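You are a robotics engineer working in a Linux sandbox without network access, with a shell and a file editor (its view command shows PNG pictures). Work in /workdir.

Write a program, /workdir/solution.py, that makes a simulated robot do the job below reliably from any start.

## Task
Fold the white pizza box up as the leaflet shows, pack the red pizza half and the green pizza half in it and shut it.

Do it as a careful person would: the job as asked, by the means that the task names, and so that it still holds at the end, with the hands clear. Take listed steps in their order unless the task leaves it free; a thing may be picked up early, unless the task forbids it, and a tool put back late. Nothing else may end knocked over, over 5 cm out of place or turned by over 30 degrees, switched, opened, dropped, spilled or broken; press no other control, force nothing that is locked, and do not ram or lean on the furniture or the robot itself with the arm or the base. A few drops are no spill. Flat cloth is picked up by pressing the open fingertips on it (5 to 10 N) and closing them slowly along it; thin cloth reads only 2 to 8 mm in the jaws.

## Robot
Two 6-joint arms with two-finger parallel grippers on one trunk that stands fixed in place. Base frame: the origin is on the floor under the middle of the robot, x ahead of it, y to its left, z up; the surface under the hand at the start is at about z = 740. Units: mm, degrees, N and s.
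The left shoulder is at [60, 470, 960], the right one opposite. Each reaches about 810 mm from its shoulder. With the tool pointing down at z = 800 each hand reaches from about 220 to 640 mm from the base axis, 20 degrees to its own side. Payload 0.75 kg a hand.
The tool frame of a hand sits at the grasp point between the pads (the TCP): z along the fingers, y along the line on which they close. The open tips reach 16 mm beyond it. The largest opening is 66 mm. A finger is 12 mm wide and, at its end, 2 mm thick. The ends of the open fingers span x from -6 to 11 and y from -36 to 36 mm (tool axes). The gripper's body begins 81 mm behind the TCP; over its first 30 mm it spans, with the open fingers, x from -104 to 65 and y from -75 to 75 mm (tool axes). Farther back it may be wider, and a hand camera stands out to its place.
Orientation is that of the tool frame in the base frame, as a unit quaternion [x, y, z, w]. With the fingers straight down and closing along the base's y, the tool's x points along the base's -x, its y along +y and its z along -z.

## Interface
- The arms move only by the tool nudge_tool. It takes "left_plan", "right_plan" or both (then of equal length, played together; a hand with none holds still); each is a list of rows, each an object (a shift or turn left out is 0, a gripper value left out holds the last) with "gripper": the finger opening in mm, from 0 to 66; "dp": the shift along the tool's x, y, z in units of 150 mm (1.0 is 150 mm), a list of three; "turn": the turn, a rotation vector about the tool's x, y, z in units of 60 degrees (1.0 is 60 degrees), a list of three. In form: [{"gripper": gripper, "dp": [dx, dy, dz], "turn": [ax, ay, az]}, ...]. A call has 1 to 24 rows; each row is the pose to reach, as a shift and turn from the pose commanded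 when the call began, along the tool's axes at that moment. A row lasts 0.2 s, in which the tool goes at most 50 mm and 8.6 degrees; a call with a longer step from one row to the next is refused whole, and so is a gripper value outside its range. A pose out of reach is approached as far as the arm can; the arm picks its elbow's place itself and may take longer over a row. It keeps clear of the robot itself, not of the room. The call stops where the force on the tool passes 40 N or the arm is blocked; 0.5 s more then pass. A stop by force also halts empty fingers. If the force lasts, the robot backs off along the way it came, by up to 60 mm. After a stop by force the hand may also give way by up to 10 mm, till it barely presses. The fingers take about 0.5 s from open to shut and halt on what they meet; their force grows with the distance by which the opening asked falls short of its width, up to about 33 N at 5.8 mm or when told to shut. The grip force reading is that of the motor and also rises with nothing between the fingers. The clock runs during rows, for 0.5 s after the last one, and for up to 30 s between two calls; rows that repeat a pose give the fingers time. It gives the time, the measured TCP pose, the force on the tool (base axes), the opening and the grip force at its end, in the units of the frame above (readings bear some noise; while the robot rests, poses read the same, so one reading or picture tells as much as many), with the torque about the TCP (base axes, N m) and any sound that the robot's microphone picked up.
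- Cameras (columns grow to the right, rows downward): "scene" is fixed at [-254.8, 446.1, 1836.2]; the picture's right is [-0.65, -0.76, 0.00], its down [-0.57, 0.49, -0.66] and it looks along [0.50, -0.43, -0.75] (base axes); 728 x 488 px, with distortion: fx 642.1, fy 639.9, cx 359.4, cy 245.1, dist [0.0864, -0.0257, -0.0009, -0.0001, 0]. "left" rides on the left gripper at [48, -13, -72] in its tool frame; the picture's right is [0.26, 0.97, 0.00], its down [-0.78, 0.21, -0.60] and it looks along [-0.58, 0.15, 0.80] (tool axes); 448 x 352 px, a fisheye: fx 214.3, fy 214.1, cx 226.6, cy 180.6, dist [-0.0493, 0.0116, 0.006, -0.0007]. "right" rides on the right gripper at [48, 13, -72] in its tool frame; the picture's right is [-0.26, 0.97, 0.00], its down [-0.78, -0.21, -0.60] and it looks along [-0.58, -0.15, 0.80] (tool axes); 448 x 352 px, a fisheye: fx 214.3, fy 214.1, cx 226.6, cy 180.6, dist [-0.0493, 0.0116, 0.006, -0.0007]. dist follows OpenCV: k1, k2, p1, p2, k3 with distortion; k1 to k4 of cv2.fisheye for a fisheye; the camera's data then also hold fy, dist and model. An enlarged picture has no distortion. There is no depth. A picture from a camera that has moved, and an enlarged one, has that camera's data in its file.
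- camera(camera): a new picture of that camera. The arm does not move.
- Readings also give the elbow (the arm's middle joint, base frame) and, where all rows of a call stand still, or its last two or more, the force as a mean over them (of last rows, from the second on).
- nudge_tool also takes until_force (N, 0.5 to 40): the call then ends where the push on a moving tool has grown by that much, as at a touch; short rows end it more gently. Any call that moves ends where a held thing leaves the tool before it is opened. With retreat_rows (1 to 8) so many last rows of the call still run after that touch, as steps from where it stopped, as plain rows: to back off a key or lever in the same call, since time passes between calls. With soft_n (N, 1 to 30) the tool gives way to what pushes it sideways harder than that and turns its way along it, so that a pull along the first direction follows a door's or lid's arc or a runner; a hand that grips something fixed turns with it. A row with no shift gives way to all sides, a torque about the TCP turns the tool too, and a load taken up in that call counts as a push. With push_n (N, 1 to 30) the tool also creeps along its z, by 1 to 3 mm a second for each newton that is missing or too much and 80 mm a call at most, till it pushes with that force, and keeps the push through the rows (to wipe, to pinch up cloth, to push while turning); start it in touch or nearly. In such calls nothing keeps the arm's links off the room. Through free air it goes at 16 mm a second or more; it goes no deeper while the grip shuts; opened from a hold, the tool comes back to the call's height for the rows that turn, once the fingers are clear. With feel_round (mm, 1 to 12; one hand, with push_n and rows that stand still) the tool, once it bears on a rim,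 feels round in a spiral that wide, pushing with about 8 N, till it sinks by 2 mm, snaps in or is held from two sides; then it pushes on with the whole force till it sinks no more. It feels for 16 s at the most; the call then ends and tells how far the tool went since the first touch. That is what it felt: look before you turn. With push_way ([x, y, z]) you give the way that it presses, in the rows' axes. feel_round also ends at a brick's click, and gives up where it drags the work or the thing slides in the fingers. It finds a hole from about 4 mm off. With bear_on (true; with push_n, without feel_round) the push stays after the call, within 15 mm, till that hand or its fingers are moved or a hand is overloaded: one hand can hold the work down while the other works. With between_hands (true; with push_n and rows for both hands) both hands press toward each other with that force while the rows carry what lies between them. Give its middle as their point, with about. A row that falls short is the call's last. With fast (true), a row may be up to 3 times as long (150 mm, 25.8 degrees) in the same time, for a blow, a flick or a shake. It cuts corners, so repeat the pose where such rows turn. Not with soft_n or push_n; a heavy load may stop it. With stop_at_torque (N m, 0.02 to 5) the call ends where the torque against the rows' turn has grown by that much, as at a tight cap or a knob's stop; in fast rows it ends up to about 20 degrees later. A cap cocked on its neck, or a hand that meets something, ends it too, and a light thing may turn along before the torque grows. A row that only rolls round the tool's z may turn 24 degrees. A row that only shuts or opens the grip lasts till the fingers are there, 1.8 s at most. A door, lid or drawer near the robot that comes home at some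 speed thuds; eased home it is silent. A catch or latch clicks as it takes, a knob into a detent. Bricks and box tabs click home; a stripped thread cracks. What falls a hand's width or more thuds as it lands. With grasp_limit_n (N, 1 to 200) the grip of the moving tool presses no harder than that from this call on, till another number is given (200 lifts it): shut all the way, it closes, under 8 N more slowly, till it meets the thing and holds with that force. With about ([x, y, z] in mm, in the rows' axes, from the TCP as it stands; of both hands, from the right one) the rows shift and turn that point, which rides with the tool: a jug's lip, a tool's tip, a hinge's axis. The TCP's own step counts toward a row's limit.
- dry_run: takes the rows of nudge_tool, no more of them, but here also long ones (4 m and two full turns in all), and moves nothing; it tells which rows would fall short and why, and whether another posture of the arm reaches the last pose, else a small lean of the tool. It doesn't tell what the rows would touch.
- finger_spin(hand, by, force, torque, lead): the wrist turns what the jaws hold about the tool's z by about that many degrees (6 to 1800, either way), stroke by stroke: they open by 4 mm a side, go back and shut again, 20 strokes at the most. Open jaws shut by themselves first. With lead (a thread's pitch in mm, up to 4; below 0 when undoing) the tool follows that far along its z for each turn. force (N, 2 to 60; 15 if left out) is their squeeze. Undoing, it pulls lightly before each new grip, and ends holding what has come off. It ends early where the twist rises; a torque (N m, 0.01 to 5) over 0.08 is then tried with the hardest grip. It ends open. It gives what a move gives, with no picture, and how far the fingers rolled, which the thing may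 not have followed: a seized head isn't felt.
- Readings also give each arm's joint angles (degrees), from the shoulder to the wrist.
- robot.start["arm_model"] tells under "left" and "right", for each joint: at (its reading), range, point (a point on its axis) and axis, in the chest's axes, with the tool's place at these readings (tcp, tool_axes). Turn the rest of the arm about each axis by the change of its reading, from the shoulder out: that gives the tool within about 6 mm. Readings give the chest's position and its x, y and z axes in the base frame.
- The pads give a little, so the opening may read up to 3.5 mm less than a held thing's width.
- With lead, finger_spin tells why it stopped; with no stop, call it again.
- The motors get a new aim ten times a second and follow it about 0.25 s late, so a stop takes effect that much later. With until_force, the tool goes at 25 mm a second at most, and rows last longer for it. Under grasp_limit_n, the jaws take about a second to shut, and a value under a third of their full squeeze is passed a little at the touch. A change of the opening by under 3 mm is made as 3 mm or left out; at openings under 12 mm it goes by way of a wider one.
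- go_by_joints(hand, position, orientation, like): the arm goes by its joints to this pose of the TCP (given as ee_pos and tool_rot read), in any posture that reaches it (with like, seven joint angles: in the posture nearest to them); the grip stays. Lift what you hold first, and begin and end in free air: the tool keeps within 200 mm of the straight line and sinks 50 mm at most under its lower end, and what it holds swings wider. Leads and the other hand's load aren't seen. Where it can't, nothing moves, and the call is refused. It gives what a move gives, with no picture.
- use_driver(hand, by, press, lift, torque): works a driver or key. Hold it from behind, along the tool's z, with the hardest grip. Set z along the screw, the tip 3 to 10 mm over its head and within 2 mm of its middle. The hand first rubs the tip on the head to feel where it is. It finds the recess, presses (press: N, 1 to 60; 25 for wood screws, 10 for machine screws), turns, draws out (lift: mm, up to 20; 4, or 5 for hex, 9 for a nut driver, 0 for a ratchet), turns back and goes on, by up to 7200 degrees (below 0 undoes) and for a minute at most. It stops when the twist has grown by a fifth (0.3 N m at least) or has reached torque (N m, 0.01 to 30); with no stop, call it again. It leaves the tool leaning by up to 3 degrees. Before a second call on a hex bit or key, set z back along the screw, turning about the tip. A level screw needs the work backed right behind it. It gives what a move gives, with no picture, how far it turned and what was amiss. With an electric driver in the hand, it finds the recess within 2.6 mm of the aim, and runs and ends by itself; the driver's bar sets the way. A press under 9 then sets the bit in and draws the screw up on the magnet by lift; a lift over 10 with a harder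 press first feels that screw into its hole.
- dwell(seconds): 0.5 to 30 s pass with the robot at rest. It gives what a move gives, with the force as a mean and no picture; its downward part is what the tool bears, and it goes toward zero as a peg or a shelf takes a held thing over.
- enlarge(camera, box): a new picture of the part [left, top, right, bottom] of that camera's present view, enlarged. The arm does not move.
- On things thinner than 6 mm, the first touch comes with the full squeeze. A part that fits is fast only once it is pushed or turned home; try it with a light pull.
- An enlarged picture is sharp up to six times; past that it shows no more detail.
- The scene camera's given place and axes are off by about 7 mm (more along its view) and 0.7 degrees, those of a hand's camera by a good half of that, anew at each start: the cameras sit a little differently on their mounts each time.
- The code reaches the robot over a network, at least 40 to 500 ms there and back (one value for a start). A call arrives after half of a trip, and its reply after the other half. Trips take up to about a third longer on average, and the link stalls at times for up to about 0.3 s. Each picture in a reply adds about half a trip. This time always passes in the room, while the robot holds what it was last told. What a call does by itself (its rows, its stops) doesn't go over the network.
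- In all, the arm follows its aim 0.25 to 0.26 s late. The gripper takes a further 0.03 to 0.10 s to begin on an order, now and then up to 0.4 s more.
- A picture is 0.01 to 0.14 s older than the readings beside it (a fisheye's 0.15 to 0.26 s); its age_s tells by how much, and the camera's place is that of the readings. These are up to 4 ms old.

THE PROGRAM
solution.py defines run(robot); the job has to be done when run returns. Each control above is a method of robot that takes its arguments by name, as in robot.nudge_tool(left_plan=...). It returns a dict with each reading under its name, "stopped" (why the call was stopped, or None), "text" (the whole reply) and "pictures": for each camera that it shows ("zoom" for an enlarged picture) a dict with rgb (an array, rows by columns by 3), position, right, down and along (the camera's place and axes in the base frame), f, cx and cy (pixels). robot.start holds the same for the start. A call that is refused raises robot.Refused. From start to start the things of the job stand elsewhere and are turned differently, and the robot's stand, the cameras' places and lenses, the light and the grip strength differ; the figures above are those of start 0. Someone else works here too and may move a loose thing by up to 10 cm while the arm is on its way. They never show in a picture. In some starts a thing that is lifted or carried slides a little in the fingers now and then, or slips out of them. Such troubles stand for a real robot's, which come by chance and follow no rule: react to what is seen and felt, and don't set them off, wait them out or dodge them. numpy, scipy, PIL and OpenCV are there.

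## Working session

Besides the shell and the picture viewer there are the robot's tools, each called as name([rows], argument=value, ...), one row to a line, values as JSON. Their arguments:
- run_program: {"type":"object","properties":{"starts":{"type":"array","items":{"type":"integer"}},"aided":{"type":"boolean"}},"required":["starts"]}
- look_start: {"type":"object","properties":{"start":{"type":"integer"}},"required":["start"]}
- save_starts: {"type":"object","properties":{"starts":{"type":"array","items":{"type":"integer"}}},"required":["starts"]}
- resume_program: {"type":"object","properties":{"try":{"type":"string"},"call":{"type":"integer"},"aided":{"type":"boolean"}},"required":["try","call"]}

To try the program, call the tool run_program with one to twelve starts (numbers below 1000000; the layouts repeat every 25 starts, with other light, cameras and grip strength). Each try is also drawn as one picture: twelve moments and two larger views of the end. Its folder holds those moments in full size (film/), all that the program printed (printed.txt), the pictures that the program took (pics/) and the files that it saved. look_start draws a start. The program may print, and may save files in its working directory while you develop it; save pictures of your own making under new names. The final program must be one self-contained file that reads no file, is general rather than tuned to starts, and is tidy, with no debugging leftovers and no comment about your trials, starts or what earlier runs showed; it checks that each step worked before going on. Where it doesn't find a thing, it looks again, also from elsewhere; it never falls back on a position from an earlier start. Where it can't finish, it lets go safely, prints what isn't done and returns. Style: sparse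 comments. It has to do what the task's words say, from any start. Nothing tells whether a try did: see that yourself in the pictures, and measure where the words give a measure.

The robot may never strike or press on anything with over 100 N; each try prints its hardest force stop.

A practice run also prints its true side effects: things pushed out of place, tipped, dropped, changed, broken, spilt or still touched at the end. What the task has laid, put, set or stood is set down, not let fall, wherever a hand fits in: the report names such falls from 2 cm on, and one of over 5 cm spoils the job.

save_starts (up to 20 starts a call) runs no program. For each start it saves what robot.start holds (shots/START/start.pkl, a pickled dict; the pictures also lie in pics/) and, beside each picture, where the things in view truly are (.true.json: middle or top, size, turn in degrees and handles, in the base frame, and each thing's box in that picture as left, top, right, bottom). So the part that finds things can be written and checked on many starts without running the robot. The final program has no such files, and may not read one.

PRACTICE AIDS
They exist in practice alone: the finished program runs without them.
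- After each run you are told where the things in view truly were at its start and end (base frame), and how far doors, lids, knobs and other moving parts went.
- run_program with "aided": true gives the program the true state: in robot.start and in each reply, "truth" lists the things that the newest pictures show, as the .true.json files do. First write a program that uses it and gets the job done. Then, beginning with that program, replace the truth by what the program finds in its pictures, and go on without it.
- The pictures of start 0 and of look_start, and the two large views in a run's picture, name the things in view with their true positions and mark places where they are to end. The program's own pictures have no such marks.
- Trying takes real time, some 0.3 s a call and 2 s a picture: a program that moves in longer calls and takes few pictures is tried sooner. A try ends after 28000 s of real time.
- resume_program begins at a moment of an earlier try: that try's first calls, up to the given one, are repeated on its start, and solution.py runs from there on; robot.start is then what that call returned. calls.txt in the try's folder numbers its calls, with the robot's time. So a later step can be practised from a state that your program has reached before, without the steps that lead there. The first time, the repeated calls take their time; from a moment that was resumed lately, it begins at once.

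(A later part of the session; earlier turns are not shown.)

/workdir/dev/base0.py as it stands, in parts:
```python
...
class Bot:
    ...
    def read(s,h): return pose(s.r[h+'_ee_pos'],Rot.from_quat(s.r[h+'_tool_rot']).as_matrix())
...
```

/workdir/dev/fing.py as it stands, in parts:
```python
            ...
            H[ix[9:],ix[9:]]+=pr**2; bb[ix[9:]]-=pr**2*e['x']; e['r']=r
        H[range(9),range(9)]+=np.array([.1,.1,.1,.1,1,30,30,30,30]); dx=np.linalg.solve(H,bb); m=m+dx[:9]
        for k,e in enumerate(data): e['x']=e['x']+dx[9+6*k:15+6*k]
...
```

View /workdir/tmp/a.png

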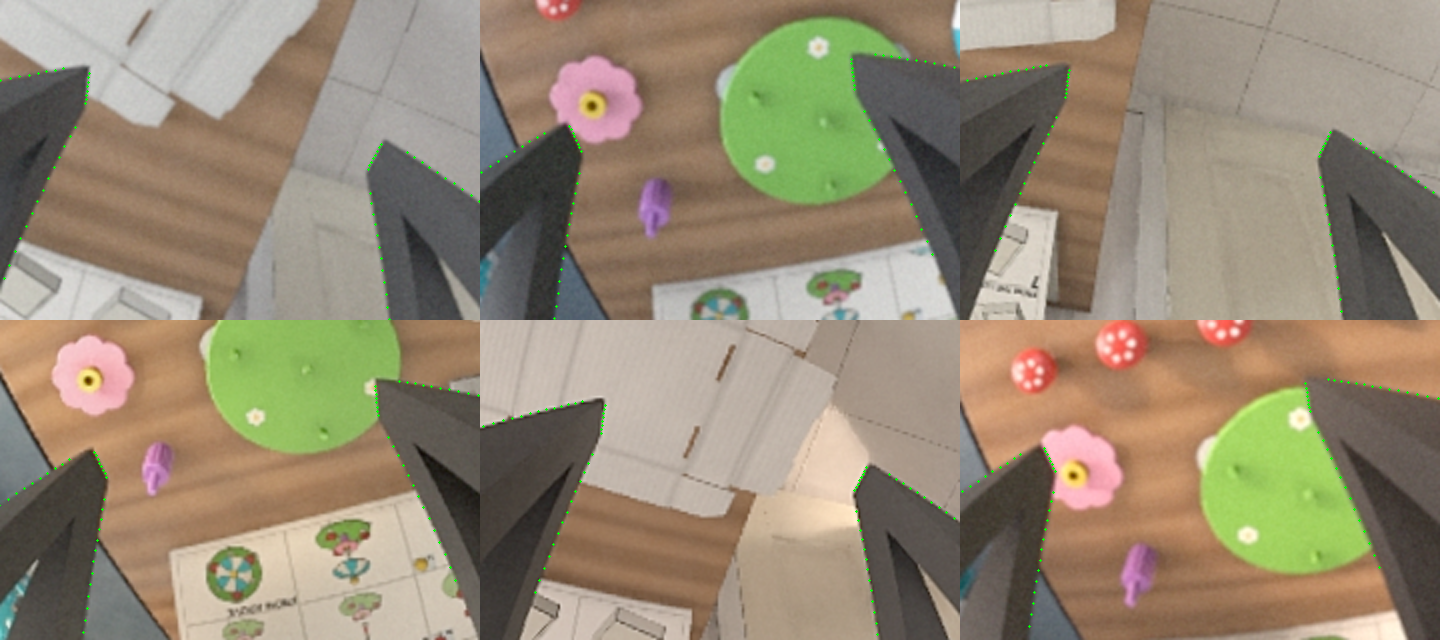

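```bash
cd /workdir; sed -i 's/np.array(\[.1,.1,.1,.1,1,30,30,30,30\])/np.array([.1,.1,.1,1e8,1,30,30,30,30])/' dev/fing.py; python3 dev/fing.py | tail -6
```

```text
[16.576, -1.418, 8.188, -0.0, 2.787, 0.355, 0.204, 0.097, 0.423] 0.22502348858538337
[-0.97  0.06  0.04  0.   -0.    0.01] [2.51 2.25 5.7  0.04 0.05 0.18] [ 6.54  6.16 12.81  0.08  0.12  0.53]
11 left [-4.66  1.39  0.68] [-0.05 -0.07 -0.05]
11 right [ 0.38 -5.56  2.78] [-0.11 -0.01  0.27]
17 left [ 1.7  -4.45 -4.03] [-0.06 -0.06  0.17]
17 right [-1.46  1.44  6.61] [-0.22  0.01  0.22]
```

```bash
cd /workdir
cat > dev/head.py <<'EOF'
"""Folds the pizza box as its leaflet shows, packs both pizza halves in it and shuts it."""
import cv2
import numpy as np
from scipy.ndimage import map_coordinates
from scipy.spatial.transform import Rotation

HANDS = ('left', 'right')
TABLE = 740.0
UP = np.array([0.0, 0.0, 1.0])


class Failed(Exception):
    pass


# ---------------------------------------------------------------- geometry
def unit(v):
    v = np.asarray(v, float)
    return v / np.linalg.norm(v, axis=-1, keepdims=True)


def rot(v):
    angle = np.sqrt(v[0] ** 2 + v[1] ** 2 + v[2] ** 2)
    if angle < 1e-12:
        return np.eye(3)
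    x, y, z = v[0] / angle, v[1] / angle, v[2] / angle
    K = np.array([[0, -z, y], [z, 0, -x], [-y, x, 0]])
    return np.eye(3) + np.sin(angle) * K + (1 - np.cos(angle)) * K @ K


def rotvec(R):
    return Rotation.from_matrix(R).as_rotvec()


def pose(p, R):
    T = np.eye(4)
    T[:3, :3], T[:3, 3] = R, p
    return T


def inv(T):
    return pose(-T[:3, :3].T @ T[:3, 3], T[:3, :3].T)


def apply(T, points):
    return np.asarray(points, float) @ T[:3, :3].T + T[:3, 3]


def small(x):
    """The pose of a shift in mm and a rotation vector in degrees."""
    return pose(x[:3], rot(np.radians(x[3:6])))


def gap(A, B):
    """Shift (mm) and turn (degrees) from A to B, in the outer axes."""
    return np.r_[B[:3, 3] - A[:3, 3], np.degrees(rotvec(B[:3, :3] @ A[:3, :3].T))]


def shifted(T, by):
    return pose(T[:3, 3] + by, T[:3, :3])


def blend(A, B, t):
    return pose(A[:3, 3] + (B[:3, 3] - A[:3, 3]) * t, A[:3, :3] @ rot(rotvec(A[:3, :3].T @ B[:3, :3]) * t))


def planar(x, y, yaw):
    return pose([x, y, TABLE], rot(UP * np.radians(yaw)))


def frame(z, y):
    z = unit(z)
    y = unit(np.asarray(y, float) - z * np.dot(y, z))
    return np.column_stack([np.cross(y, z), y, z])


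def sind(a):
    return np.sin(np.radians(a))


def cosd(a):
    return np.cos(np.radians(a))


EOF
cat > dev/arm.py <<'EOF'


# ---------------------------------------------------------------- the arms
class Arm:
    """An arm's kinematics with what has been learned of its joint offsets and its camera's mount."""

    def __init__(self, hand, start):
        model = start['arm_model'][hand]
        used = [k for k, axis in enumerate(model['axis']) if np.any(axis)]
        chest = pose(start['chest position'], np.array(start['chest axes']).T)
        self.hand, self.used = hand, used
        self.side = 1 if hand == 'left' else -1
        self.zero = np.array(model['at'])[used]
        self.limits = np.array(model['range'])[used]
        self.points = apply(chest, np.array(model['point'])[used])
        self.axes = unit(np.array(model['axis'])[used] @ chest[:3, :3].T)
        self.tool = chest @ pose(model['tcp'], Rotation.from_matrix(np.array(model['tool_axes']).T).as_matrix())
        self.offsets, self.base, self.mount = np.zeros(6), np.zeros(3), np.zeros(6)
        self.update(start)
        self.aim = self.read

    def update(self, reply):
        self.read = pose(reply[self.hand + '_ee_pos'], Rotation.from_quat(reply[self.hand + '_tool_rot']).as_matrix())
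        self.q = np.array(reply[self.hand + '_joint angles'])[self.used]
        self.width = reply[self.hand + '_width']
        self.force = np.array(reply[self.hand + '_force'])

    def forward(self, q):
        """The tool's pose, each joint's axis and a point on it."""
        R, p = np.eye(3), np.zeros(3)
        axes, points = [], []
        for angle, axis, point in zip(np.radians(q - self.zero), self.axes, self.points):
            axes.append(R @ axis)
            points.append(R @ point + p)
            R = R @ rot(axis * angle)
            p = points[-1] - R @ point
        return pose(p, R) @ self.tool, np.array(axes), np.array(points)

    def jacobian(self, q):
        T, axes, points = self.forward(q)
        return T, np.vstack([np.cross(axes, T[:3, 3] - points).T * np.pi / 180, axes.T])

    def solve(self, target, q):
        """Joint angles for a pose, found from q on, and how far they miss it."""
        weight = np.array([1, 1, 1, 4, 4, 4.0])
        for _ in range(40):
            T, J = self.jacobian(q)
            miss, J = gap(T, target) * weight, J * weight[:, None]
            step = np.linalg.solve(J.T @ J + .02 * np.eye(6), J.T @ miss)
            if abs(step).max() < .01:
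                break
            q = np.clip(q + step * min(1, 12 / abs(step).max()), *self.limits.T)
        return q, np.linalg.norm(miss)

    def error(self, q):
        """The map from where the tool is read to where it is."""
        return shifted(self.forward(q + self.offsets)[0], self.base) @ inv(self.forward(q)[0])

    @property
    def true(self):
        return self.error(self.q) @ self.read
EOF
cat > dev/e3.py <<'EOF'

import pickle
np.set_printoptions(precision=2, suppress=True, linewidth=200)
def run(robot):
    a=Arm('left',robot.start); log=[]
    def rep(tag,r,cmd):
        a.update(r); qr=a.solve(a.read,a.q)[0]; qc=a.solve(cmd,a.q)[0]
        log.append((tag,cmd,{k:v for k,v in r.items() if k!='pictures'}))
        print(tag,r['clock'],r['stopped'] or '','err',gap(cmd,a.read),'q',qr-qc,'F',r['left_force'])
    T=pose([330,150,800],frame([0,-.4,-1],[1,0,0]))
    def goj(T):
        r=robot.go_by_joints(hand='left',position=T[:3,3].tolist(),orientation=Rotation.from_matrix(T[:3,:3]).as_quat().tolist()); rep('goj',r,T); return r
    def nud(A,B,n=1,hold=0,g=None,**kw):
        rows=[]
        for i in list(range(1,n+1))+[n]*hold:
            D=inv(A)@blend(A,B,i/n); rows.append({'dp':(D[:3,3]/150).tolist(),'turn':(np.degrees(rotvec(D[:3,:3]))/60).tolist()})
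            if g is not None: rows[-1]['gripper']=g
        r=robot.nudge_tool(left_plan=rows,**kw); rep('nud',r,B); return r
    print(goj(T)['text'][:300])
    rep('dwell',robot.dwell(seconds=2),T)
    for d in ([2,0,0],)*5+([-2,0,0],)*8+([0,0,-2],)*5+([0,0,2],)*6+([0,30,0],[0,-30,0],[30,0,0],[-30,0,0]):
        B=shifted(T,d); nud(T,B); T=B
    B=shifted(T,[0,0,765-T[2,3]]); nud(T,B,3,g=0); T=B
    for i in range(14):
        B=shifted(T,[0,0,-2]); r=nud(T,B); T=B
    rep('dwell',robot.dwell(seconds=3),T)
    r=robot.nudge_tool(right_plan=[{'dp':[0,0,-.1]}]); rep('other',r,T)
    B=shifted(T,[0,0,40]); nud(T,B,2); T=B
    B=shifted(T,[0,0,-45]); r=nud(T,B,10,until_force=6); print(r['text'][:300])
    T=a.read; B=shifted(T,[0,0,30]); nud(T,B,2,hold=2)
    goj(B); goj(shifted(B,[3,0,0]))
    pickle.dump(log,open('log.pkl','wb'))
EOF
cat dev/head.py dev/model.py dev/arm.py dev/e3.py > solution.py
```

```text
(no output)
```

run_program(starts=[11])

```text
start 11: the program ran to its end; ended at 51 s after 52 calls; force stops 1, the hardest at 40 N; side effects: none; picture: runs/006_start11/film.png
truly, at the start (base frame, mm): white pizza box middle [363.0, 42.0, 741.0], turned 168.0 degrees; red pizza half middle [560.0, 48.0, 756.0], turned 89.0 degrees; white pizza box inside top [363.0, 40.0, 743.0], turned 168.0 degrees; green pizza half middle [558.0, -42.0, 756.0], turned -91.0 degrees; white pizza box left lid wing middle [412.0, -154.0, 741.0], turned to 0.0 degrees (shut 90.0, open 0.0); white pizza box left back ear middle [441.0, -68.0, 741.0], turned to 0.0 degrees (shut 90.0, open 0.0); white pizza box lid middle [326.0, -132.0, 741.0], turned to -0.0 degrees (shut 90.0, open 0.0); white pizza box back wall middle [344.0, -48.0, 741.0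], turned to -0.0 degrees (shut 90.0, open 0.0); white pizza box lid flap middle [309.0, -212.0, 741.0], turned to 0.0 degrees (shut 90.0, open 0.0); white pizza box left side middle [460.0, 21.0, 741.0], turned to -0.0 degrees (shut 90.0, open 0.0); white pizza box right lid wing middle [238.0, -116.0, 741.0], turned to 0.0 degrees (shut 90.0, open 0.0); white pizza box right back ear middle [247.0, -26.0, 741.0], turned to 0.0 degrees (shut 90.0, open 0.0); white pizza box right front ear middle [286.0, 155.0, 741.0], turned to -0.0 degrees (shut 90.0, open 0.0); toy serving board middle [559.0, 3.0, 744.0], turned -91.0 degrees; white pizza box front wall middle [383.0, 132.0, 741.0], turned to -0.0 degrees (shut 90.0, open 0.0); white pizza box wall top middle [388.0, 157.0, 741.0], turned to -0.0 degrees (shut 90.0, open 0.0)
truly, at the end (base frame, mm): white pizza box middle [368.0, 36.0, 742.0], turned 168.0 degrees; red pizza half middle [561.0, 47.0, 756.0], turned 89.0 degrees; white pizza box inside top [368.0, 34.0, 743.0], turned 168.0 degrees; green pizza half middle [558.0, -43.0, 756.0], turned -91.0 degrees; white pizza box right front ear middle [291.0, 149.0, 742.0], turned to 0.0 degrees (shut 90.0, open 0.0); white pizza box front wall middle [387.0, 126.0, 741.0], turned to -0.0 degrees (shut 90.0, open 0.0); white pizza box wall top middle [393.0, 151.0, 742.0], turned to 0.6 degrees (shut 90.0, open 0.0); white pizza box inner wall middle [398.0, 176.0, 742.0], turned to -0.0 degrees (shut 90.0, open 0.0); white pizza box right side middle [271.0, 57.0, 742.0], turned to 0.0 degrees (shut 90.0, open 0.0); white pizza box left front ear middle [485.0, 107.0, 742.0], turned to 0.0 degrees (shut 90.0, open 0.0); white pizza box left side middle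 [465.0, 15.0, 742.0], turned to 0.0 degrees (shut 90.0, open 0.0); white pizza box right back ear middle [252.0, -32.0, 742.0], turned to 0.0 degrees (shut 90.0, open 0.0); white pizza box back wall middle [349.0, -54.0, 742.0], turned to -0.0 degrees (shut 90.0, open 0.0); white pizza box left lid wing middle [417.0, -160.0, 742.0], turned to 0.0 degrees (shut 90.0, open 0.0); white pizza box left back ear middle [446.0, -74.0, 742.0], turned to 0.0 degrees (shut 90.0, open 0.0); white pizza box lid middle [331.0, -138.0, 741.0], turned to 0.0 degrees (shut 90.0, open 0.0)
truly, parts that move: white pizza box left lid wing turns from 90 (shut) to 0 (open) degrees: 0 at the start, 0 to 0 on the way, 0 at the end; white pizza box left back ear turns from 90 (shut) to 0 (open) degrees: 0 at the start, 0 to 0 on the way, 0 at the end; white pizza box lid turns from 90 (shut) to 0 (open) degrees: -0 at the start, -0 to -0 on the way, 0 at the end; white pizza box back wall turns from 90 (shut) to 0 (open) degrees: -0 at the start, -0 to -0 on the way, -0 at the end; white pizza box lid flap turns from 90 (shut) to 0 (open) degrees: 0 at the start, 0 to 0 on the way, 0 at the end; white pizza box left side turns from 90 (shut) to 0 (open) degrees: -0 at the start, -0 to -0 on the way, 0 at the end; white pizza box right lid wing turns from 90 (shut) to 0 (open) degrees: 0 at the start, 0 to 0 on the way, 0 at the end; white pizza box right back ear turns from 90 (shut) to 0 (open) degrees: 0 at the start, 0 to 0 on the way, 0 at the end
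1  -0.13  0.43  0.08] q [-0.24 -0.82  0.44 -0.17  0.73  0.27] F [-6.5, 9.8, 22.9]
nud 33.4  err [-1.2   1.    6.2  -0.37  0.19  0.13] q [-0.18 -1.16  0.55  0.01  0.61  0.19] F [-8.0, 11.4, 26.0]
nud 34.2  err [-0.9   0.3   8.   -0.63  0.13  0.22] q [-0.19 -1.41  0.6   0.28  0.65  0.05] F [-8.0, 12.1, 28.6]
nud 35.0  err [-0.6  -0.1  10.   -0.71  0.05  0.24] q [-0.17 -1.71  0.6  -0.03  0.77  0.41] F [-9.1, 12.5, 30.5]
nud 35.8  err [-0.1  -0.7  12.   -0.88 -0.13  0.19] q [-0.17 -2.01  0.63 -0.05  0.81  0.4 ] F [-10.8, 13.7, 33.6]
nud 36.9 stopped in row 1 (left hand): the force on the tool passed its limit at 40 N (the readings are from after the stop); the commanded pose is now the measured one err [ 0.9  -2.7  14.6  -1.2  -0.1   0.35] q [-0.15 -2.23  0.36 -0.08  1.1   0.74] F [-1.3, -0.8, 1.3]
nud 37.6  err [ 1.   -3.1  16.6  -1.45 -0.22  0.13] q [-0.2  -2.53  0.47  0.19  1.22  0.26] F [-1.2, 0.9, 4.2]
nud 38.4  err [ 1.   -3.3  18.2  -1.45 -0.22  0.13] q [-0.17 -2.79  0.47 -0.26  1.38  0.76] F [-2.5, 2.7, 7.8]
nud 39.2  err [ 1.3  -3.7  20.   -1.71 -0.29  0.22] q [-0.22 -3.07  0.58  0.05  1.42  0.55] F [-4.4, 4.1, 13.2]
nud 40.0  err [ 1.7  -3.9  22.1  -1.87 -0.29  0.22] q [-0.3  -3.38  0.61 -0.07  1.64  0.67] F [-3.9, 5.1, 13.4]
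dwell 43.6  err [ 1.7  -4.   22.1  -1.87 -0.26  0.38] q [-0.27 -3.38  0.61 -0.06  1.59  0.84] F [-3.3, 4.5, 14.0]
other 44.4  err [ 1.7  -4.   22.1  -1.87 -0.26  0.38] q [-0.27 -3.38  0.61 -0.06  1.59  0.84] F [-4.0, 4.3, 14.7]
nud 45.4  err [-0.5  -1.8   8.9  -1.04  0.13 -0.19] q [-0.2  -1.29  0.19  1.01  0.95 -0.91] F [3.8, -3.9, -5.1]
nud 47.9 stopped in row 10 (left hand): the force on the tool changed by as much as was asked; the commanded pose now lies on the row's line, as far along as the tool got err [ 1.5  -3.1  27.5  -1.28 -0.34  0.39] q [-0.11 -4.39  0.68 -3.32  2.09  4.24] F [-0.7, -0.7, 0.4]
clock: 47.9
left_ee_pos: [325.5, 146.9, 759.5]
left_tool_rot: [0.691, 0.695, -0.139, 0.144]
left_force: [-0.7, -0.7, 0.4]
left_torque: [-0.07, -0.09, -0.02]
left_width: 0.0
left_finger_force: 0.0
left_joint angles: [42.8, 28.7, 0.0, 118.2, 45.8, 23.2, -87.9]
left_elbow: [203.9, 337.0, 1193.9]
right_
nud 49.3  err [-1.7   1.7  -5.6   0.57  0.51 -0.35] q [-0.03  0.8  -0.06 -0.1   0.13 -0.27] F [3.5, -4.0, -5.6]
goj 50.1  err [-2.    2.1  -6.3   0.49  0.53  0.14] q [-0.01  0.79  0.21  0.33 -0.27 -0.25] F [2.8, -1.9, 0.2]
goj 51.0  err [-5.2   2.2  -6.4   0.33  0.49 -0.02] q [ 0.25  0.52  0.84  1.1  -0.65 -0.96] F [-2.5, 0.8, 1.7]
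```

```bash
cd /workdir; cat $(ls -d runs/* | tail -1)/printed.txt | sed 's/  */ /g' | head -42
```

```text
goj 2.4 err [-2.9 -0.5 -2.4 0.28 0.62 -0.2 ] q [ 0.23 0.37 -0.08 0.03 0.38 0.15] F [0.6, -1.4, 3.3]
clock: 2.4
left_ee_pos: [327.1, 149.5, 797.6]
left_tool_rot: [0.695, 0.694, -0.136, 0.128]
left_force: [0.6, -1.4, 3.3]
left_torque: [0.08, 0.12, -0.02]
left_width: 66.1
left_finger_force: 0.1
left_joint angles: [42.6, 23.0, 0.0, 116.8, 33.5, 30.0, -75.4]
left_elbow: [187.0, 353.1, 1212.9]
right_ee_
dwell 5.0 err [-2.9 -0.5 -2.5 0.28 0.62 -0.2 ] q [ 0.23 0.38 -0.08 0.04 0.37 0.14] F [-0.1, -1.0, 3.4]
nud 5.8 err [-4.8 0.7 -4.3 0.44 0.62 -0.2 ] q [ 0.35 0.39 0.38 0.16 -0.02 0.02] F [-1.4, -0.1, 3.3]
nud 6.6 err [-5.9 2.3 -4.4 0.45 0.83 0.01] q [ 0.24 0.2 0.76 0.37 -0.03 -0.05] F [-3.5, 2.5, 2.6]
nud 7.4 err [-7.5 2.4 -5.4 0.69 1.07 -0.04] q [0.4 0.29 0.8 0.13 0.1 0.32] F [-5.1, 4.0, 1.8]
nud 8.2 err [-8. 2.3 -5.8 0.69 1.07 -0.04] q [ 0.46 0.3 0.88 0.2 -0.01 0.28] F [-6.2, 3.3, 2.9]
nud 8.9 err [-7.3 2.8 -5.8 0.69 1.1 0.12] q [0.33 0.31 0.86 0.19 0.02 0.34] F [-6.3, 3.6, 2.8]
nud 9.7 err [-5.3 2.8 -5.9 0.69 1.1 0.12] q [0.13 0.52 0.5 0.08 0.22 0.28] F [-2.7, 1.9, 1.5]
nud 10.5 err [-2.6 2.4 -5.8 0.61 1.02 0.13] q [-0.1 0.76 0.05 0.03 0.38 0.15] F [2.9, -1.6, 1.8]
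nud 11.3 err [-0.9 3.1 -6.1 0.53 0.94 0.15] q [-0.36 0.87 -0.05 0.2 0.36 -0.25] F [3.2, -0.6, -0.3]
nud 12.1 err [-1.5 4.3 -8.1 0.87 1.11 0.2 ] q [-0.37 1.09 0.01 -0.09 0.35 0.03] F [3.9, -3.5, -1.5]
nud 12.9 err [-1.4 5. -9.4 0.85 1.16 0.44] q [-0.45 1.23 0.15 0.21 0.11 -0.15] F [4.2, -3.6, -1.8]
nud 13.7 err [ -2.2 5.1 -10.9 1.1 1.38 0.31] q [-0.38 1.48 0.04 -0.03 0.27 0.05] F [6.2, -4.5, -4.8]
nud 14.5 err [ -2.3 5.2 -11.6 1.1 1.38 0.31] q [-0.38 1.58 0.08 0.12 0.16 -0.11] F [6.1, -4.7, -3.7]
nud 15.2 err [ -2.9 5.2 -12.1 1.18 1.46 0.3 ] q [-0.32 1.64 0.1 0.09 0.17 -0.03] F [5.6, -4.9, -4.1]
nud 16.1 err [ -2.4 4.7 -10.1 0.93 1.24 0.42] q [-0.31 1.32 0.19 0.24 0.05 -0.07] F [4.9, -5.0, -1.5]
nud 16.9 err [-1.9 4.7 -7.9 0.77 1.24 0.42] q [-0.43 1.02 0.16 0.23 0.33 -0.07] F [2.0, -1.1, -0.3]
nud 17.7 err [-1.3 3.8 -6. 0.61 0.92 0.48] q [-0.33 0.75 0.17 0.1 0.17 0.15] F [0.5, 0.1, 1.6]
nud 18.5 err [-0.5 3.5 -3.8 0.37 0.65 0.37] q [-0.39 0.43 0.2 0.19 0.16 -0.12] F [2.9, -1.0, 3.2]
nud 19.2 err [-0.2 3.2 -2.5 0.28 0.58 0.47] q [-0.39 0.24 0.2 0.14 0.21 0.05] F [1.6, -0.2, 3.1]
nud 20.0 err [-0.5 3.5 -4.8 0.36 0.63 0.29] q [-0.4 0.58 0.21 0.41 0.05 -0.45] F [1.3, -0.2, 0.5]
nud 20.9 err [-1.8 4.1 -7. 0.69 0.91 -0.01] q [-0.34 0.89 0.16 0.17 0.24 -0.42] F [0.8, 1.2, -0.8]
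nud 21.6 err [-2.7 4.5 -9.2 0.95 0.97 -0.1 ] q [-0.23 1.16 0.22 0.03 0.08 -0.35] F [1.4, -0.4, -1.7]
nud 22.4 err [ -3.4 5.4 -11.5 1.1 1.32 -0.01] q [-0.31 1.48 0.26 0.22 0.13 -0.47] F [2.0, -1.1, -4.6]
nud 23.2 err [ -3.6 5.4 -12.1 1.18 1.24 0.01] q [-0.23 1.53 0.31 0.12 -0.04 -0.35] F [3.4, -2.2, -5.5]
nud 24.0 err [ -4.2 5.7 -13.3 1.28 1.3 -0.09] q [-0.19 1.66 0.39 0.17 -0.11 -0.49] F [2.0, -1.3, -6.2]
nud 24.8 err [ -5.1 1.3 -11.5 1.04 1.22 -0.07] q [ 0.38 1.7 0.03 0.06 -0.22 0.19] F [4.8, -5.2, -3.3]
nud 25.8 err [-5.4 6.3 -7.4 0.69 0.72 -0.14] q [-0.16 0.38 1.25 0.65 -0.43 -1.02] F [-4.9, 4.6, 1.8]
nud 26.6 err [-5.9 4.5 -8. 0.69 0.78 0.18] q [ 0.09 0.48 1.13 0.39 -0.59 -0.25] F [-5.0, 3.7, 2.3]
nud 27.4 err [ -4. 4.8 -13.4 1.18 1.15 -0.47] q [-0.14 1.76 0.26 0.31 -0.13 -0.97] F [4.4, -4.7, -4.5]
nud 28.6 err [-1.8 3.5 -3.9 0.61 0.35 0.1 ] q [-0.09 0.34 0.35 -0.38 -0.13 0.3 ] F [-1.4, 1.0, 3.7]
nud 29.4 err [-2.4 3. -3.3 0.53 0.43 0.08] q [-0.03 0.25 0.37 -0.27 -0.03 0.28] F [-1.4, 0.6, 4.3]
```

```bash
cd /workdir
cat > dev/e4.py <<'EOF'

import pickle
def run(robot):
    A={h:Arm(h,robot.start) for h in HANDS}; log=[]; rng=np.random.default_rng(int(abs(robot.start['left_ee_pos'][0])*10))
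    def upd(r):
        for a in A.values(): a.update(r)
    for blk in range(4):
        home={}
        for h,a in A.items():
            s=a.side
            T=pose([[330,400,300,360][blk],s*[200,170,130,150][blk],[860,870,860,900][blk]],frame([[-.2,.1,.5,0][blk],-s*[.1,.4,.6,.3][blk],-1],[[s,.5,0],[s,.5,0],[.3*s,1,0],[s,1,0]][blk]))
            r=robot.go_by_joints(hand=h,position=T[:3,3].tolist(),orientation=Rotation.from_matrix(T[:3,:3]).as_quat().tolist()); upd(r)
            a.aim=a.read; home[h]=a.solve(a.aim,a.q)[0]; a.qc=home[h]
        for i in range(45):
            plans={}; size=[.4,1,2.5][i%3]; n=[1,2,4][(i//3)%3]; hold=(i//9)%2*2
            for h,a in A.items():
                qc=np.clip(a.qc+rng.uniform(-1,1,6)*size*[1,1,1,1.5,1.5,1.5],home[h]-[3,3,3,8,8,8],home[h]+[3,3,3,8,8,8])
                T=a.forward(qc)[0]; rows=[]; m=max(n,2 if size>2 else 1)
                for k in list(range(1,m+1))+[m]*hold:
                    D=inv(a.aim)@blend(a.aim,T,k/m); rows.append({'dp':(D[:3,3]/150).tolist(),'turn':(np.degrees(rotvec(D[:3,:3]))/60).tolist()})
                plans[h+'_plan']=rows; a.aim=T; a.qc=qc
            r=robot.nudge_tool(**plans); upd(r)
            if r['stopped']: print(r['stopped'])
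            for h,a in A.items():
                log.append(dict(h=h,blk=blk,qc=a.qc,q=a.solve(a.read,a.q)[0],qr=a.q,F=np.r_[r[h+'_force'],r[h+'_torque']],n=m,hold=hold))
    pickle.dump((log,robot.start),open('log.pkl','wb'))
EOF
cat dev/head.py dev/model.py dev/arm.py dev/e4.py > solution.py
```

```text
(no output)
```

run_program(starts=[11,3])

```text
start 11: the program ran to its end; ended at 245 s after 188 calls; force stops 0; side effects: none; picture: runs/007_start11/film.png
truly, at the start (base frame, mm): white pizza box middle [363.0, 42.0, 741.0], turned 168.0 degrees; red pizza half middle [560.0, 48.0, 756.0], turned 89.0 degrees; white pizza box inside top [363.0, 40.0, 743.0], turned 168.0 degrees; green pizza half middle [558.0, -42.0, 756.0], turned -91.0 degrees; white pizza box left lid wing middle [412.0, -154.0, 741.0], turned to 0.0 degrees (shut 90.0, open 0.0); white pizza box left back ear middle [441.0, -68.0, 741.0], turned to 0.0 degrees (shut 90.0, open 0.0); white pizza box lid middle [326.0, -132.0, 741.0], turned to -0.0 degrees (shut 90.0, open 0.0); white pizza box back wall middle [344.0, -48.0, 741.0], turned to -0.0 degrees (shut 90.0, open 0.0); white pizza box lid flap middle [309.0, -212.0, 741.0], turned to 0.0 degrees (shut 90.0, open 0.0); white pizza box left side middle [460.0, 21.0, 741.0], turned to -0.0 degrees (shut 90.0, open 0.0); white pizza box right lid wing middle [238.0, -116.0, 741.0], turned to 0.0 degrees (shut 90.0, open 0.0); white pizza box right back ear middle [247.0, -26.0, 741.0], turned to 0.0 degrees (shut 90.0, open 0.0); white pizza box right front ear middle [286.0, 155.0, 741.0], turned to -0.0 degrees (shut 90.0, open 0.0); toy serving board middle [559.0, 3.0, 744.0], turned -91.0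 degrees; white pizza box front wall middle [383.0, 132.0, 741.0], turned to -0.0 degrees (shut 90.0, open 0.0); white pizza box wall top middle [388.0, 157.0, 741.0], turned to -0.0 degrees (shut 90.0, open 0.0)
truly, at the end (base frame, mm): white pizza box middle [363.0, 42.0, 741.0], turned 168.0 degrees; red pizza half middle [560.0, 48.0, 756.0], turned 89.0 degrees; white pizza box inside top [363.0, 40.0, 743.0], turned 168.0 degrees; green pizza half middle [558.0, -42.0, 756.0], turned -91.0 degrees; white pizza box wall top middle [388.0, 157.0, 741.0], turned to -0.0 degrees (shut 90.0, open 0.0); white pizza box inner wall middle [393.0, 182.0, 741.0], turned to 0.0 degrees (shut 90.0, open 0.0); white pizza box front wall middle [383.0, 132.0, 741.0], turned to -0.0 degrees (shut 90.0, open 0.0); white pizza box right front ear middle [286.0, 155.0, 741.0], turned to -0.0 degrees (shut 90.0, open 0.0); white pizza box lid middle [326.0, -132.0, 741.0], turned to -0.0 degrees (shut 90.0, open 0.0); white pizza box lid flap middle [309.0, -212.0, 741.0], turned to 0.0 degrees (shut 90.0, open 0.0); white pizza box left lid wing middle [412.0, -154.0, 741.0], turned to 0.0 degrees (shut 90.0, open 0.0); white pizza box left front ear middle [480.0, 113.0, 741.0], turned to -0.0 degrees (shut 90.0, open 0.0); white pizza box right lid wing middle [238.0, -116.0, 741.0], turned to 0.0 degrees (shut 90.0, open 0.0); white pizza box back wall middle [344.0, -48.0, 741.0], turned to -0.0 degrees (shut 90.0, open 0.0); white pizza box right side middle [266.0, 63.0, 741.0], turned to -0.0 degrees (shut 90.0, open 0.0); white pizza box left back ear middle [441.0, -68.0, 741.0], turned to 0.0 degrees (shut 90.0, open 0.0)
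truly, parts that move: white pizza box left lid wing turns from 90 (shut) to 0 (open) degrees: 0 at the start, 0 to 0 on the way, 0 at the end; white pizza box left back ear turns from 90 (shut) to 0 (open) degrees: 0 at the start, 0 to 0 on the way, 0 at the end; white pizza box lid turns from 90 (shut) to 0 (open) degrees: -0 at the start, -0 to -0 on the way, -0 at the end; white pizza box back wall turns from 90 (shut) to 0 (open) degrees: -0 at the start, -0 to -0 on the way, -0 at the end; white pizza box lid flap turns from 90 (shut) to 0 (open) degrees: 0 at the start, 0 to 0 on the way, 0 at the end; white pizza box left side turns from 90 (shut) to 0 (open) degrees: -0 at the start, -0 to -0 on the way, -0 at the end; white pizza box right lid wing turns from 90 (shut) to 0 (open) degrees: 0 at the start, 0 to 0 on the way, 0 at the end; white pizza box right back ear turns from 90 (shut) to 0 (open) degrees: 0 at the start, 0 to 0 on the way, 0 at the end

start 3: the program ran to its end; ended at 256 s after 188 calls; force stops 0; side effects: none; picture: runs/007_start3/film.png
truly, at the start (base frame, mm): white pizza box middle [410.0, -54.0, 741.0], turned -148.0 degrees; red pizza half middle [601.0, 150.0, 756.0], turned 96.0 degrees; white pizza box inside top [411.0, -56.0, 743.0], turned -148.0 degrees; green pizza half middle [610.0, 60.0, 756.0], turned -84.0 degrees; white pizza box right side middle [326.0, -106.0, 741.0], turned to -0.0 degrees (shut 90.0, open 0.0); white pizza box right back ear middle [374.0, -184.0, 741.0], turned to 0.0 degrees (shut 90.0, open 0.0); white pizza box right front ear middle [277.0, -26.0, 741.0], turned to -0.0 degrees (shut 90.0, open 0.0); white pizza box back wall middle [459.0, -132.0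, 741.0], turned to -0.0 degrees (shut 90.0, open 0.0); white pizza box right lid wing middle [430.0, -255.0, 741.0], turned to 0.0 degrees (shut 90.0, open 0.0); white pizza box front wall middle [362.0, 24.0, 741.0], turned to -0.0 degrees (shut 90.0, open 0.0); white pizza box lid middle [504.0, -206.0, 741.0], turned to -0.0 degrees (shut 90.0, open 0.0); white pizza box wall top middle [349.0, 46.0, 741.0], turned to -0.0 degrees (shut 90.0, open 0.0); white pizza box inner wall middle [335.0, 68.0, 741.0], turned to 0.0 degrees (shut 90.0, open 0.0); white pizza box left side middle [495.0, -2.0, 741.0], turned to -0.0 degrees (shut 90.0, open 0.0); white pizza box left back ear middle [542.0, -80.0, 741.0], turned to 0.0 degrees (shut 90.0, open 0.0); white pizza box lid flap middle [547.0, -276.0, 741.0], turned to 0.0 degrees (shut 90.0, open 0.0)
truly, at the end (base frame, mm): white pizza box middle [410.0, -54.0, 741.0], turned -148.0 degrees; red pizza half middle [601.0, 150.0, 756.0], turned 96.0 degrees; white pizza box inside top [411.0, -56.0, 743.0], turned -148.0 degrees; green pizza half middle [610.0, 60.0, 756.0], turned -84.0 degrees; white pizza box right back ear middle [374.0, -184.0, 741.0], turned to 0.0 degrees (shut 90.0, open 0.0); white pizza box right side middle [326.0, -106.0, 741.0], turned to -0.0 degrees (shut 90.0, open 0.0); white pizza box inner wall middle [335.0, 68.0, 741.0], turned to 0.0 degrees (shut 90.0, open 0.0); white pizza box right lid wing middle [430.0, -255.0, 741.0], turned to 0.0 degrees (shut 90.0, open 0.0); white pizza box wall top middle [349.0, 46.0, 741.0], turned to -0.0 degrees (shut 90.0, open 0.0); white pizza box back wall middle [459.0, -132.0, 741.0], turned to -0.0 degrees (shut 90.0, open 0.0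); white pizza box front wall middle [362.0, 24.0, 741.0], turned to -0.0 degrees (shut 90.0, open 0.0); white pizza box right front ear middle [277.0, -26.0, 741.0], turned to -0.0 degrees (shut 90.0, open 0.0); white pizza box left front ear middle [445.0, 78.0, 741.0], turned to -0.0 degrees (shut 90.0, open 0.0); white pizza box lid middle [504.0, -206.0, 741.0], turned to -0.0 degrees (shut 90.0, open 0.0); white pizza box lid flap middle [547.0, -276.0, 741.0], turned to 0.0 degrees (shut 90.0, open 0.0); white pizza box left back ear middle [542.0, -80.0, 741.0], turned to 0.0 degrees (shut 90.0, open 0.0)
truly, parts that move: white pizza box right side turns from 90 (shut) to 0 (open) degrees: -0 at the start, -0 to -0 on the way, -0 at the end; white pizza box right back ear turns from 90 (shut) to 0 (open) degrees: 0 at the start, 0 to 0 on the way, 0 at the end; white pizza box right front ear turns from 90 (shut) to 0 (open) degrees: -0 at the start, -0 to -0 on the way, -0 at the end; white pizza box back wall turns from 90 (shut) to 0 (open) degrees: -0 at the start, -0 to -0 on the way, -0 at the end; white pizza box right lid wing turns from 90 (shut) to 0 (open) degrees: 0 at the start, 0 to 0 on the way, 0 at the end; white pizza box front wall turns from 90 (shut) to 0 (open) degrees: -0 at the start, -0 to -0 on the way, -0 at the end; white pizza box lid turns from 90 (shut) to 0 (open) degrees: -0 at the start, -0 to -0 on the way, -0 at the end; white pizza box wall top turns from 90 (shut) to 0 (open) degrees: -0 at the start, -0 to -0 on the way, -0 at the end
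```

```bash
cd /workdir; cat > dev/plot.py <<'EOF'
import cv2, numpy as np
COL=[(200,0,0),(0,140,0),(0,0,220),(0,140,200),(180,0,180),(90,90,90)]
def scatter(x,y,c=None,title='',W=300,H=220,xr=None,yr=None,line=False):
    im=np.full((H,W,3),255,np.uint8); x=np.array(x,float); y=np.array(y,float)
    xr=xr or (x.min()-1e-6,x.max()+1e-6); yr=yr or (y.min()-1e-6,y.max()+1e-6)
    X=lambda v:int(35+(v-xr[0])/(xr[1]-xr[0])*(W-40)); Y=lambda v:int(H-15-(v-yr[0])/(yr[1]-yr[0])*(H-30))
    cv2.line(im,(X(0),0),(X(0),H),(200,200,200)); cv2.line(im,(0,Y(0)),(W,Y(0)),(200,200,200))
    for i in range(len(x)):
        cv2.circle(im,(X(x[i]),Y(y[i])),2,COL[int(c[i])%6 if c is not None else 0],-1)
        if line and i and (c is None or c[i]==c[i-1]): cv2.line(im,(X(x[i-1]),Y(y[i-1])),(X(x[i]),Y(y[i])),COL[int(c[i])%6 if c is not None else 0])
    for t,p in ((title,(60,11)),('%.2f'%yr[1],(0,20)),('%.2f'%yr[0],(0,H-15)),('%.1f'%xr[0],(30,H-2)),('%.1f'%xr[1],(W-35,H-2))): cv2.putText(im,t,p,0,.38,(0,0,0))
    return im
def grid(rows,f='tmp/a.png'): cv2.imwrite(f,np.vstack([np.hstack(r) for r in rows]))
EOF
cat > dev/fr1.py <<'EOF'
for f in ('head','arm','plot'): exec(open(f'dev/{f}.py').read())
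import pickle
rows=[]
for run,h in (('007_start11','left'),('007_start11','right'),('007_start3','left')):
    log,start=pickle.load(open(f'runs/{run}/log.pkl','rb')); a=Arm(h,start)
    L=[e for e in log if e['h']==h]; P=[(p,e) for p,e in zip(L,L[1:]) if p['blk']==e['blk']]
    rows.append([scatter([e['q'][j]-p['q'][j] for p,e in P],[e['qc'][j]-e['q'][j] for p,e in P],[e['blk'] for p,e in P],f'{run[-7:]} {h} j{j} lag vs move') for j in range(6)])
    if len(rows)==1:
        tau=[]
        for e in L:
            T,J=a.jacobian(e['q']); J[:3]*=180/np.pi/1000; tau.append(J.T@e['F'])
        tau=np.array(tau)
        rows.append([scatter([e['qc'][j]-e['q'][j] for e in L],tau[:,j],[e['blk'] for e in L],'tau vs lag') for j in range(6)])
grid(rows)
EOF
python3 dev/fr1.py
```

```text
(no output)
```

View /workdir/tmp/a.png

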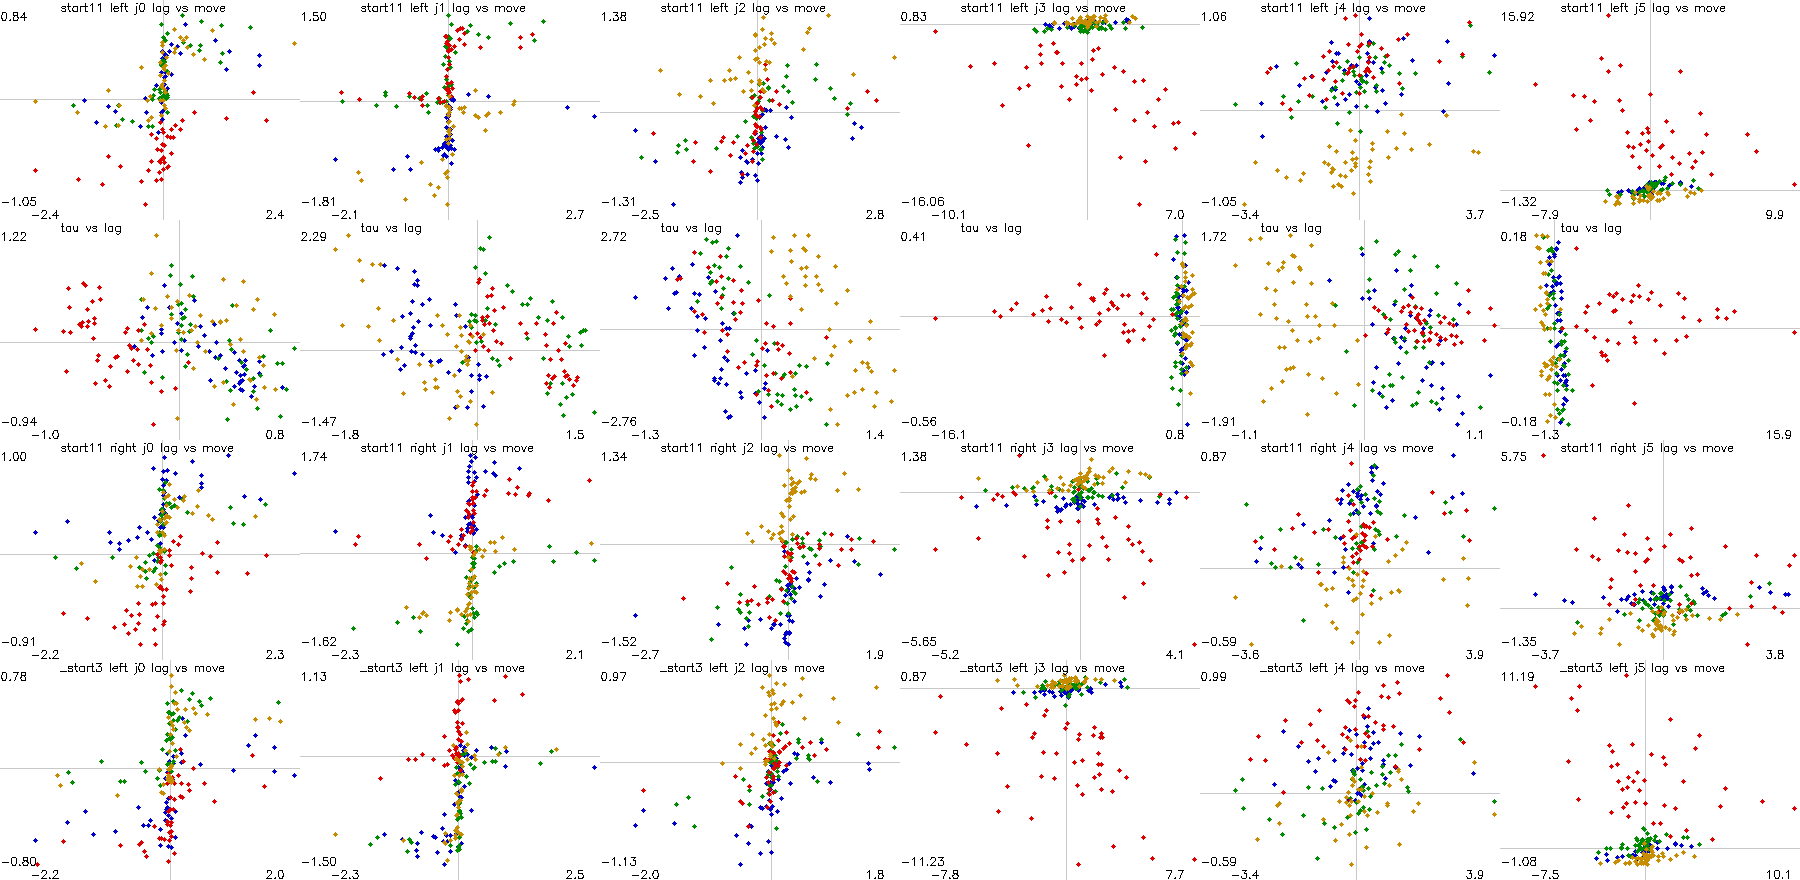

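```bash
cd /workdir; cat > dev/fr2.py <<'EOF'
for f in ('head','arm','plot'): exec(open(f'dev/{f}.py').read())
import pickle
np.set_printoptions(precision=2,suppress=True,linewidth=200)
for run in ('007_start11','007_start3'):
    log,start=pickle.load(open(f'runs/{run}/log.pkl','rb')); rng=np.random.default_rng(int(abs(start['left_ee_pos'][0])*10))
    for e in log: e['u']=rng.uniform(-1,1,6)
    for h in HANDS:
        a=Arm(h,start); s=a.side
        for blk in range(4):
            L=[e for e in log if e['h']==h and e['blk']==blk]
            home=L[0]['qc']-L[0]['u']*.4*[1,1,1,1.5,1.5,1.5]
            T=pose([[330,400,300,360][blk],s*[200,170,130,150][blk],[860,870,860,900][blk]],frame([[-.2,.1,.5,0][blk],-s*[.1,.4,.6,.3][blk],-1],[[s,.5,0],[s,.5,0],[.3*s,1,0],[s,1,0]][blk]))
            lag0=a.solve(T,home)[0]-home
            dq=np.diff([e['q'] for e in L],axis=0); lag=np.array([e['qc']-e['q'] for e in L[1:]])
            hi=np.array([np.median(lag[dq[:,j]>.2,j]) for j in range(6)]); lo=np.array([np.median(lag[dq[:,j]<-.2,j]) for j in range(6)])
            print(run[-2:],h[0],blk,'lag0',lag0[[0,1,2,4]],'mid',((hi+lo)/2)[[0,1,2,4]],'half',((hi-lo)/2),'q',home.round())
EOF
python3 dev/fr2.py 2>/dev/null
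```

```text
11 l 0 lag0 [-0.18 -0.45  0.1  -0.33] mid [ 0.18 -0.52 -0.46  0.45] half [0.3  0.5  0.25 0.18 0.08 0.32] q [ 39.  19. 106.  13.  62. -31.]
11 l 1 lag0 [-0.27 -1.6  -0.41 -0.39] mid [ 0.17  0.59 -0.07  0.33] half [0.38 0.6  0.41 0.05 0.17 0.36] q [ 35.  19. 108.  22.  40. -45.]
11 l 2 lag0 [ 0.42 -1.34 -0.38 -0.45] mid [-0.46  0.59 -0.15  0.51] half [ 0.25  0.52  0.32 -1.67  0.09 -1.45] q [ 56.  10. 132. 108.  -4. -76.]
11 l 3 lag0 [-0.32 -0.23 -1.18  0.44] mid [ 0.26 -0.81  0.75 -0.55] half [0.32 0.61 0.29 0.16 0.12 0.3 ] q [ 42.  15. 105.  16.  51. -14.]
11 r 0 lag0 [-0.45 -1.8   0.34 -0.38] mid [ 0.46  0.9  -0.83  0.38] half [0.29 0.54 0.38 0.12 0.19 0.14] q [ 39.  20. 106.  13.  62. -31.]
11 r 1 lag0 [-0.25 -0.3  -0.04 -0.35] mid [ 0.18 -0.74 -0.51  0.33] half [ 0.29  0.6   0.46 -0.03  0.09  0.04] q [ 35.  18. 108.  23.  40. -45.]
11 r 2 lag0 [ 0.34 -1.38 -0.09 -0.26] mid [-0.34  0.61 -0.44  0.27] half [ 0.32  0.45  0.41 -0.39 -0.   -0.32] q [ 56.  10. 132. 111.  -4. -79.]
11 r 3 lag0 [-0.14 -0.47 -1.05  0.06] mid [ 0.16 -0.44  0.56 -0.13] half [0.31 0.61 0.41 0.2  0.01 0.22] q [ 41.  15. 105.  16.  51. -14.]
t3 l 0 lag0 [ 0.19 -0.32 -0.07 -0.15] mid [-0.18 -0.57 -0.37  0.33] half [0.29 0.56 0.33 0.1  0.06 0.3 ] q [ 39.  19. 106.  13.  61. -32.]
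t3 l 1 lag0 [-0.21 -0.32 -0.27 -0.08] mid [ 0.25 -0.63 -0.15 -0.05] half [0.31 0.56 0.28 0.01 0.14 0.29] q [ 35.  18. 108.  23.  40. -45.]
t3 l 2 lag0 [ 0.38 -1.27 -0.29 -0.47] mid [-0.38  0.41 -0.1   0.53] half [ 0.25  0.45  0.27 -0.8   0.06 -0.93] q [ 56.  10. 132. 110.  -4. -78.]
t3 l 3 lag0 [-0.2  -0.32 -1.01  0.02] mid [ 0.14 -0.57  0.42 -0.09] half [0.28 0.6  0.29 0.16 0.01 0.23] q [ 41.  15. 104.  16.  51. -15.]
t3 r 0 lag0 [-0.45 -0.33 -0.07 -0.02] mid [ 0.5  -0.69 -0.35 -0.07] half [0.3  0.65 0.38 0.14 0.03 0.29] q [ 39.  19. 106.  13.  61. -31.]
t3 r 1 lag0 [-0.1  -1.63 -0.4  -0.44] mid [ 0.07  0.61 -0.09  0.45] half [0.26 0.65 0.46 0.16 0.08 0.25] q [ 35.  19. 108.  23.  40. -45.]
t3 r 2 lag0 [ 0.37 -1.42 -0.14 -0.37] mid [-0.28  0.53 -0.38  0.53] half [ 0.23  0.62  0.36 -2.35  0.09 -2.09] q [ 56.  10. 132. 111.  -4. -78.]
t3 r 3 lag0 [-0.28 -0.36 -1.01  0.26] mid [ 0.22 -0.62  0.48 -0.3 ] half [0.25 0.6  0.35 0.15 0.05 0.23] q [ 41.  15. 105.  16.  51. -14.]
```

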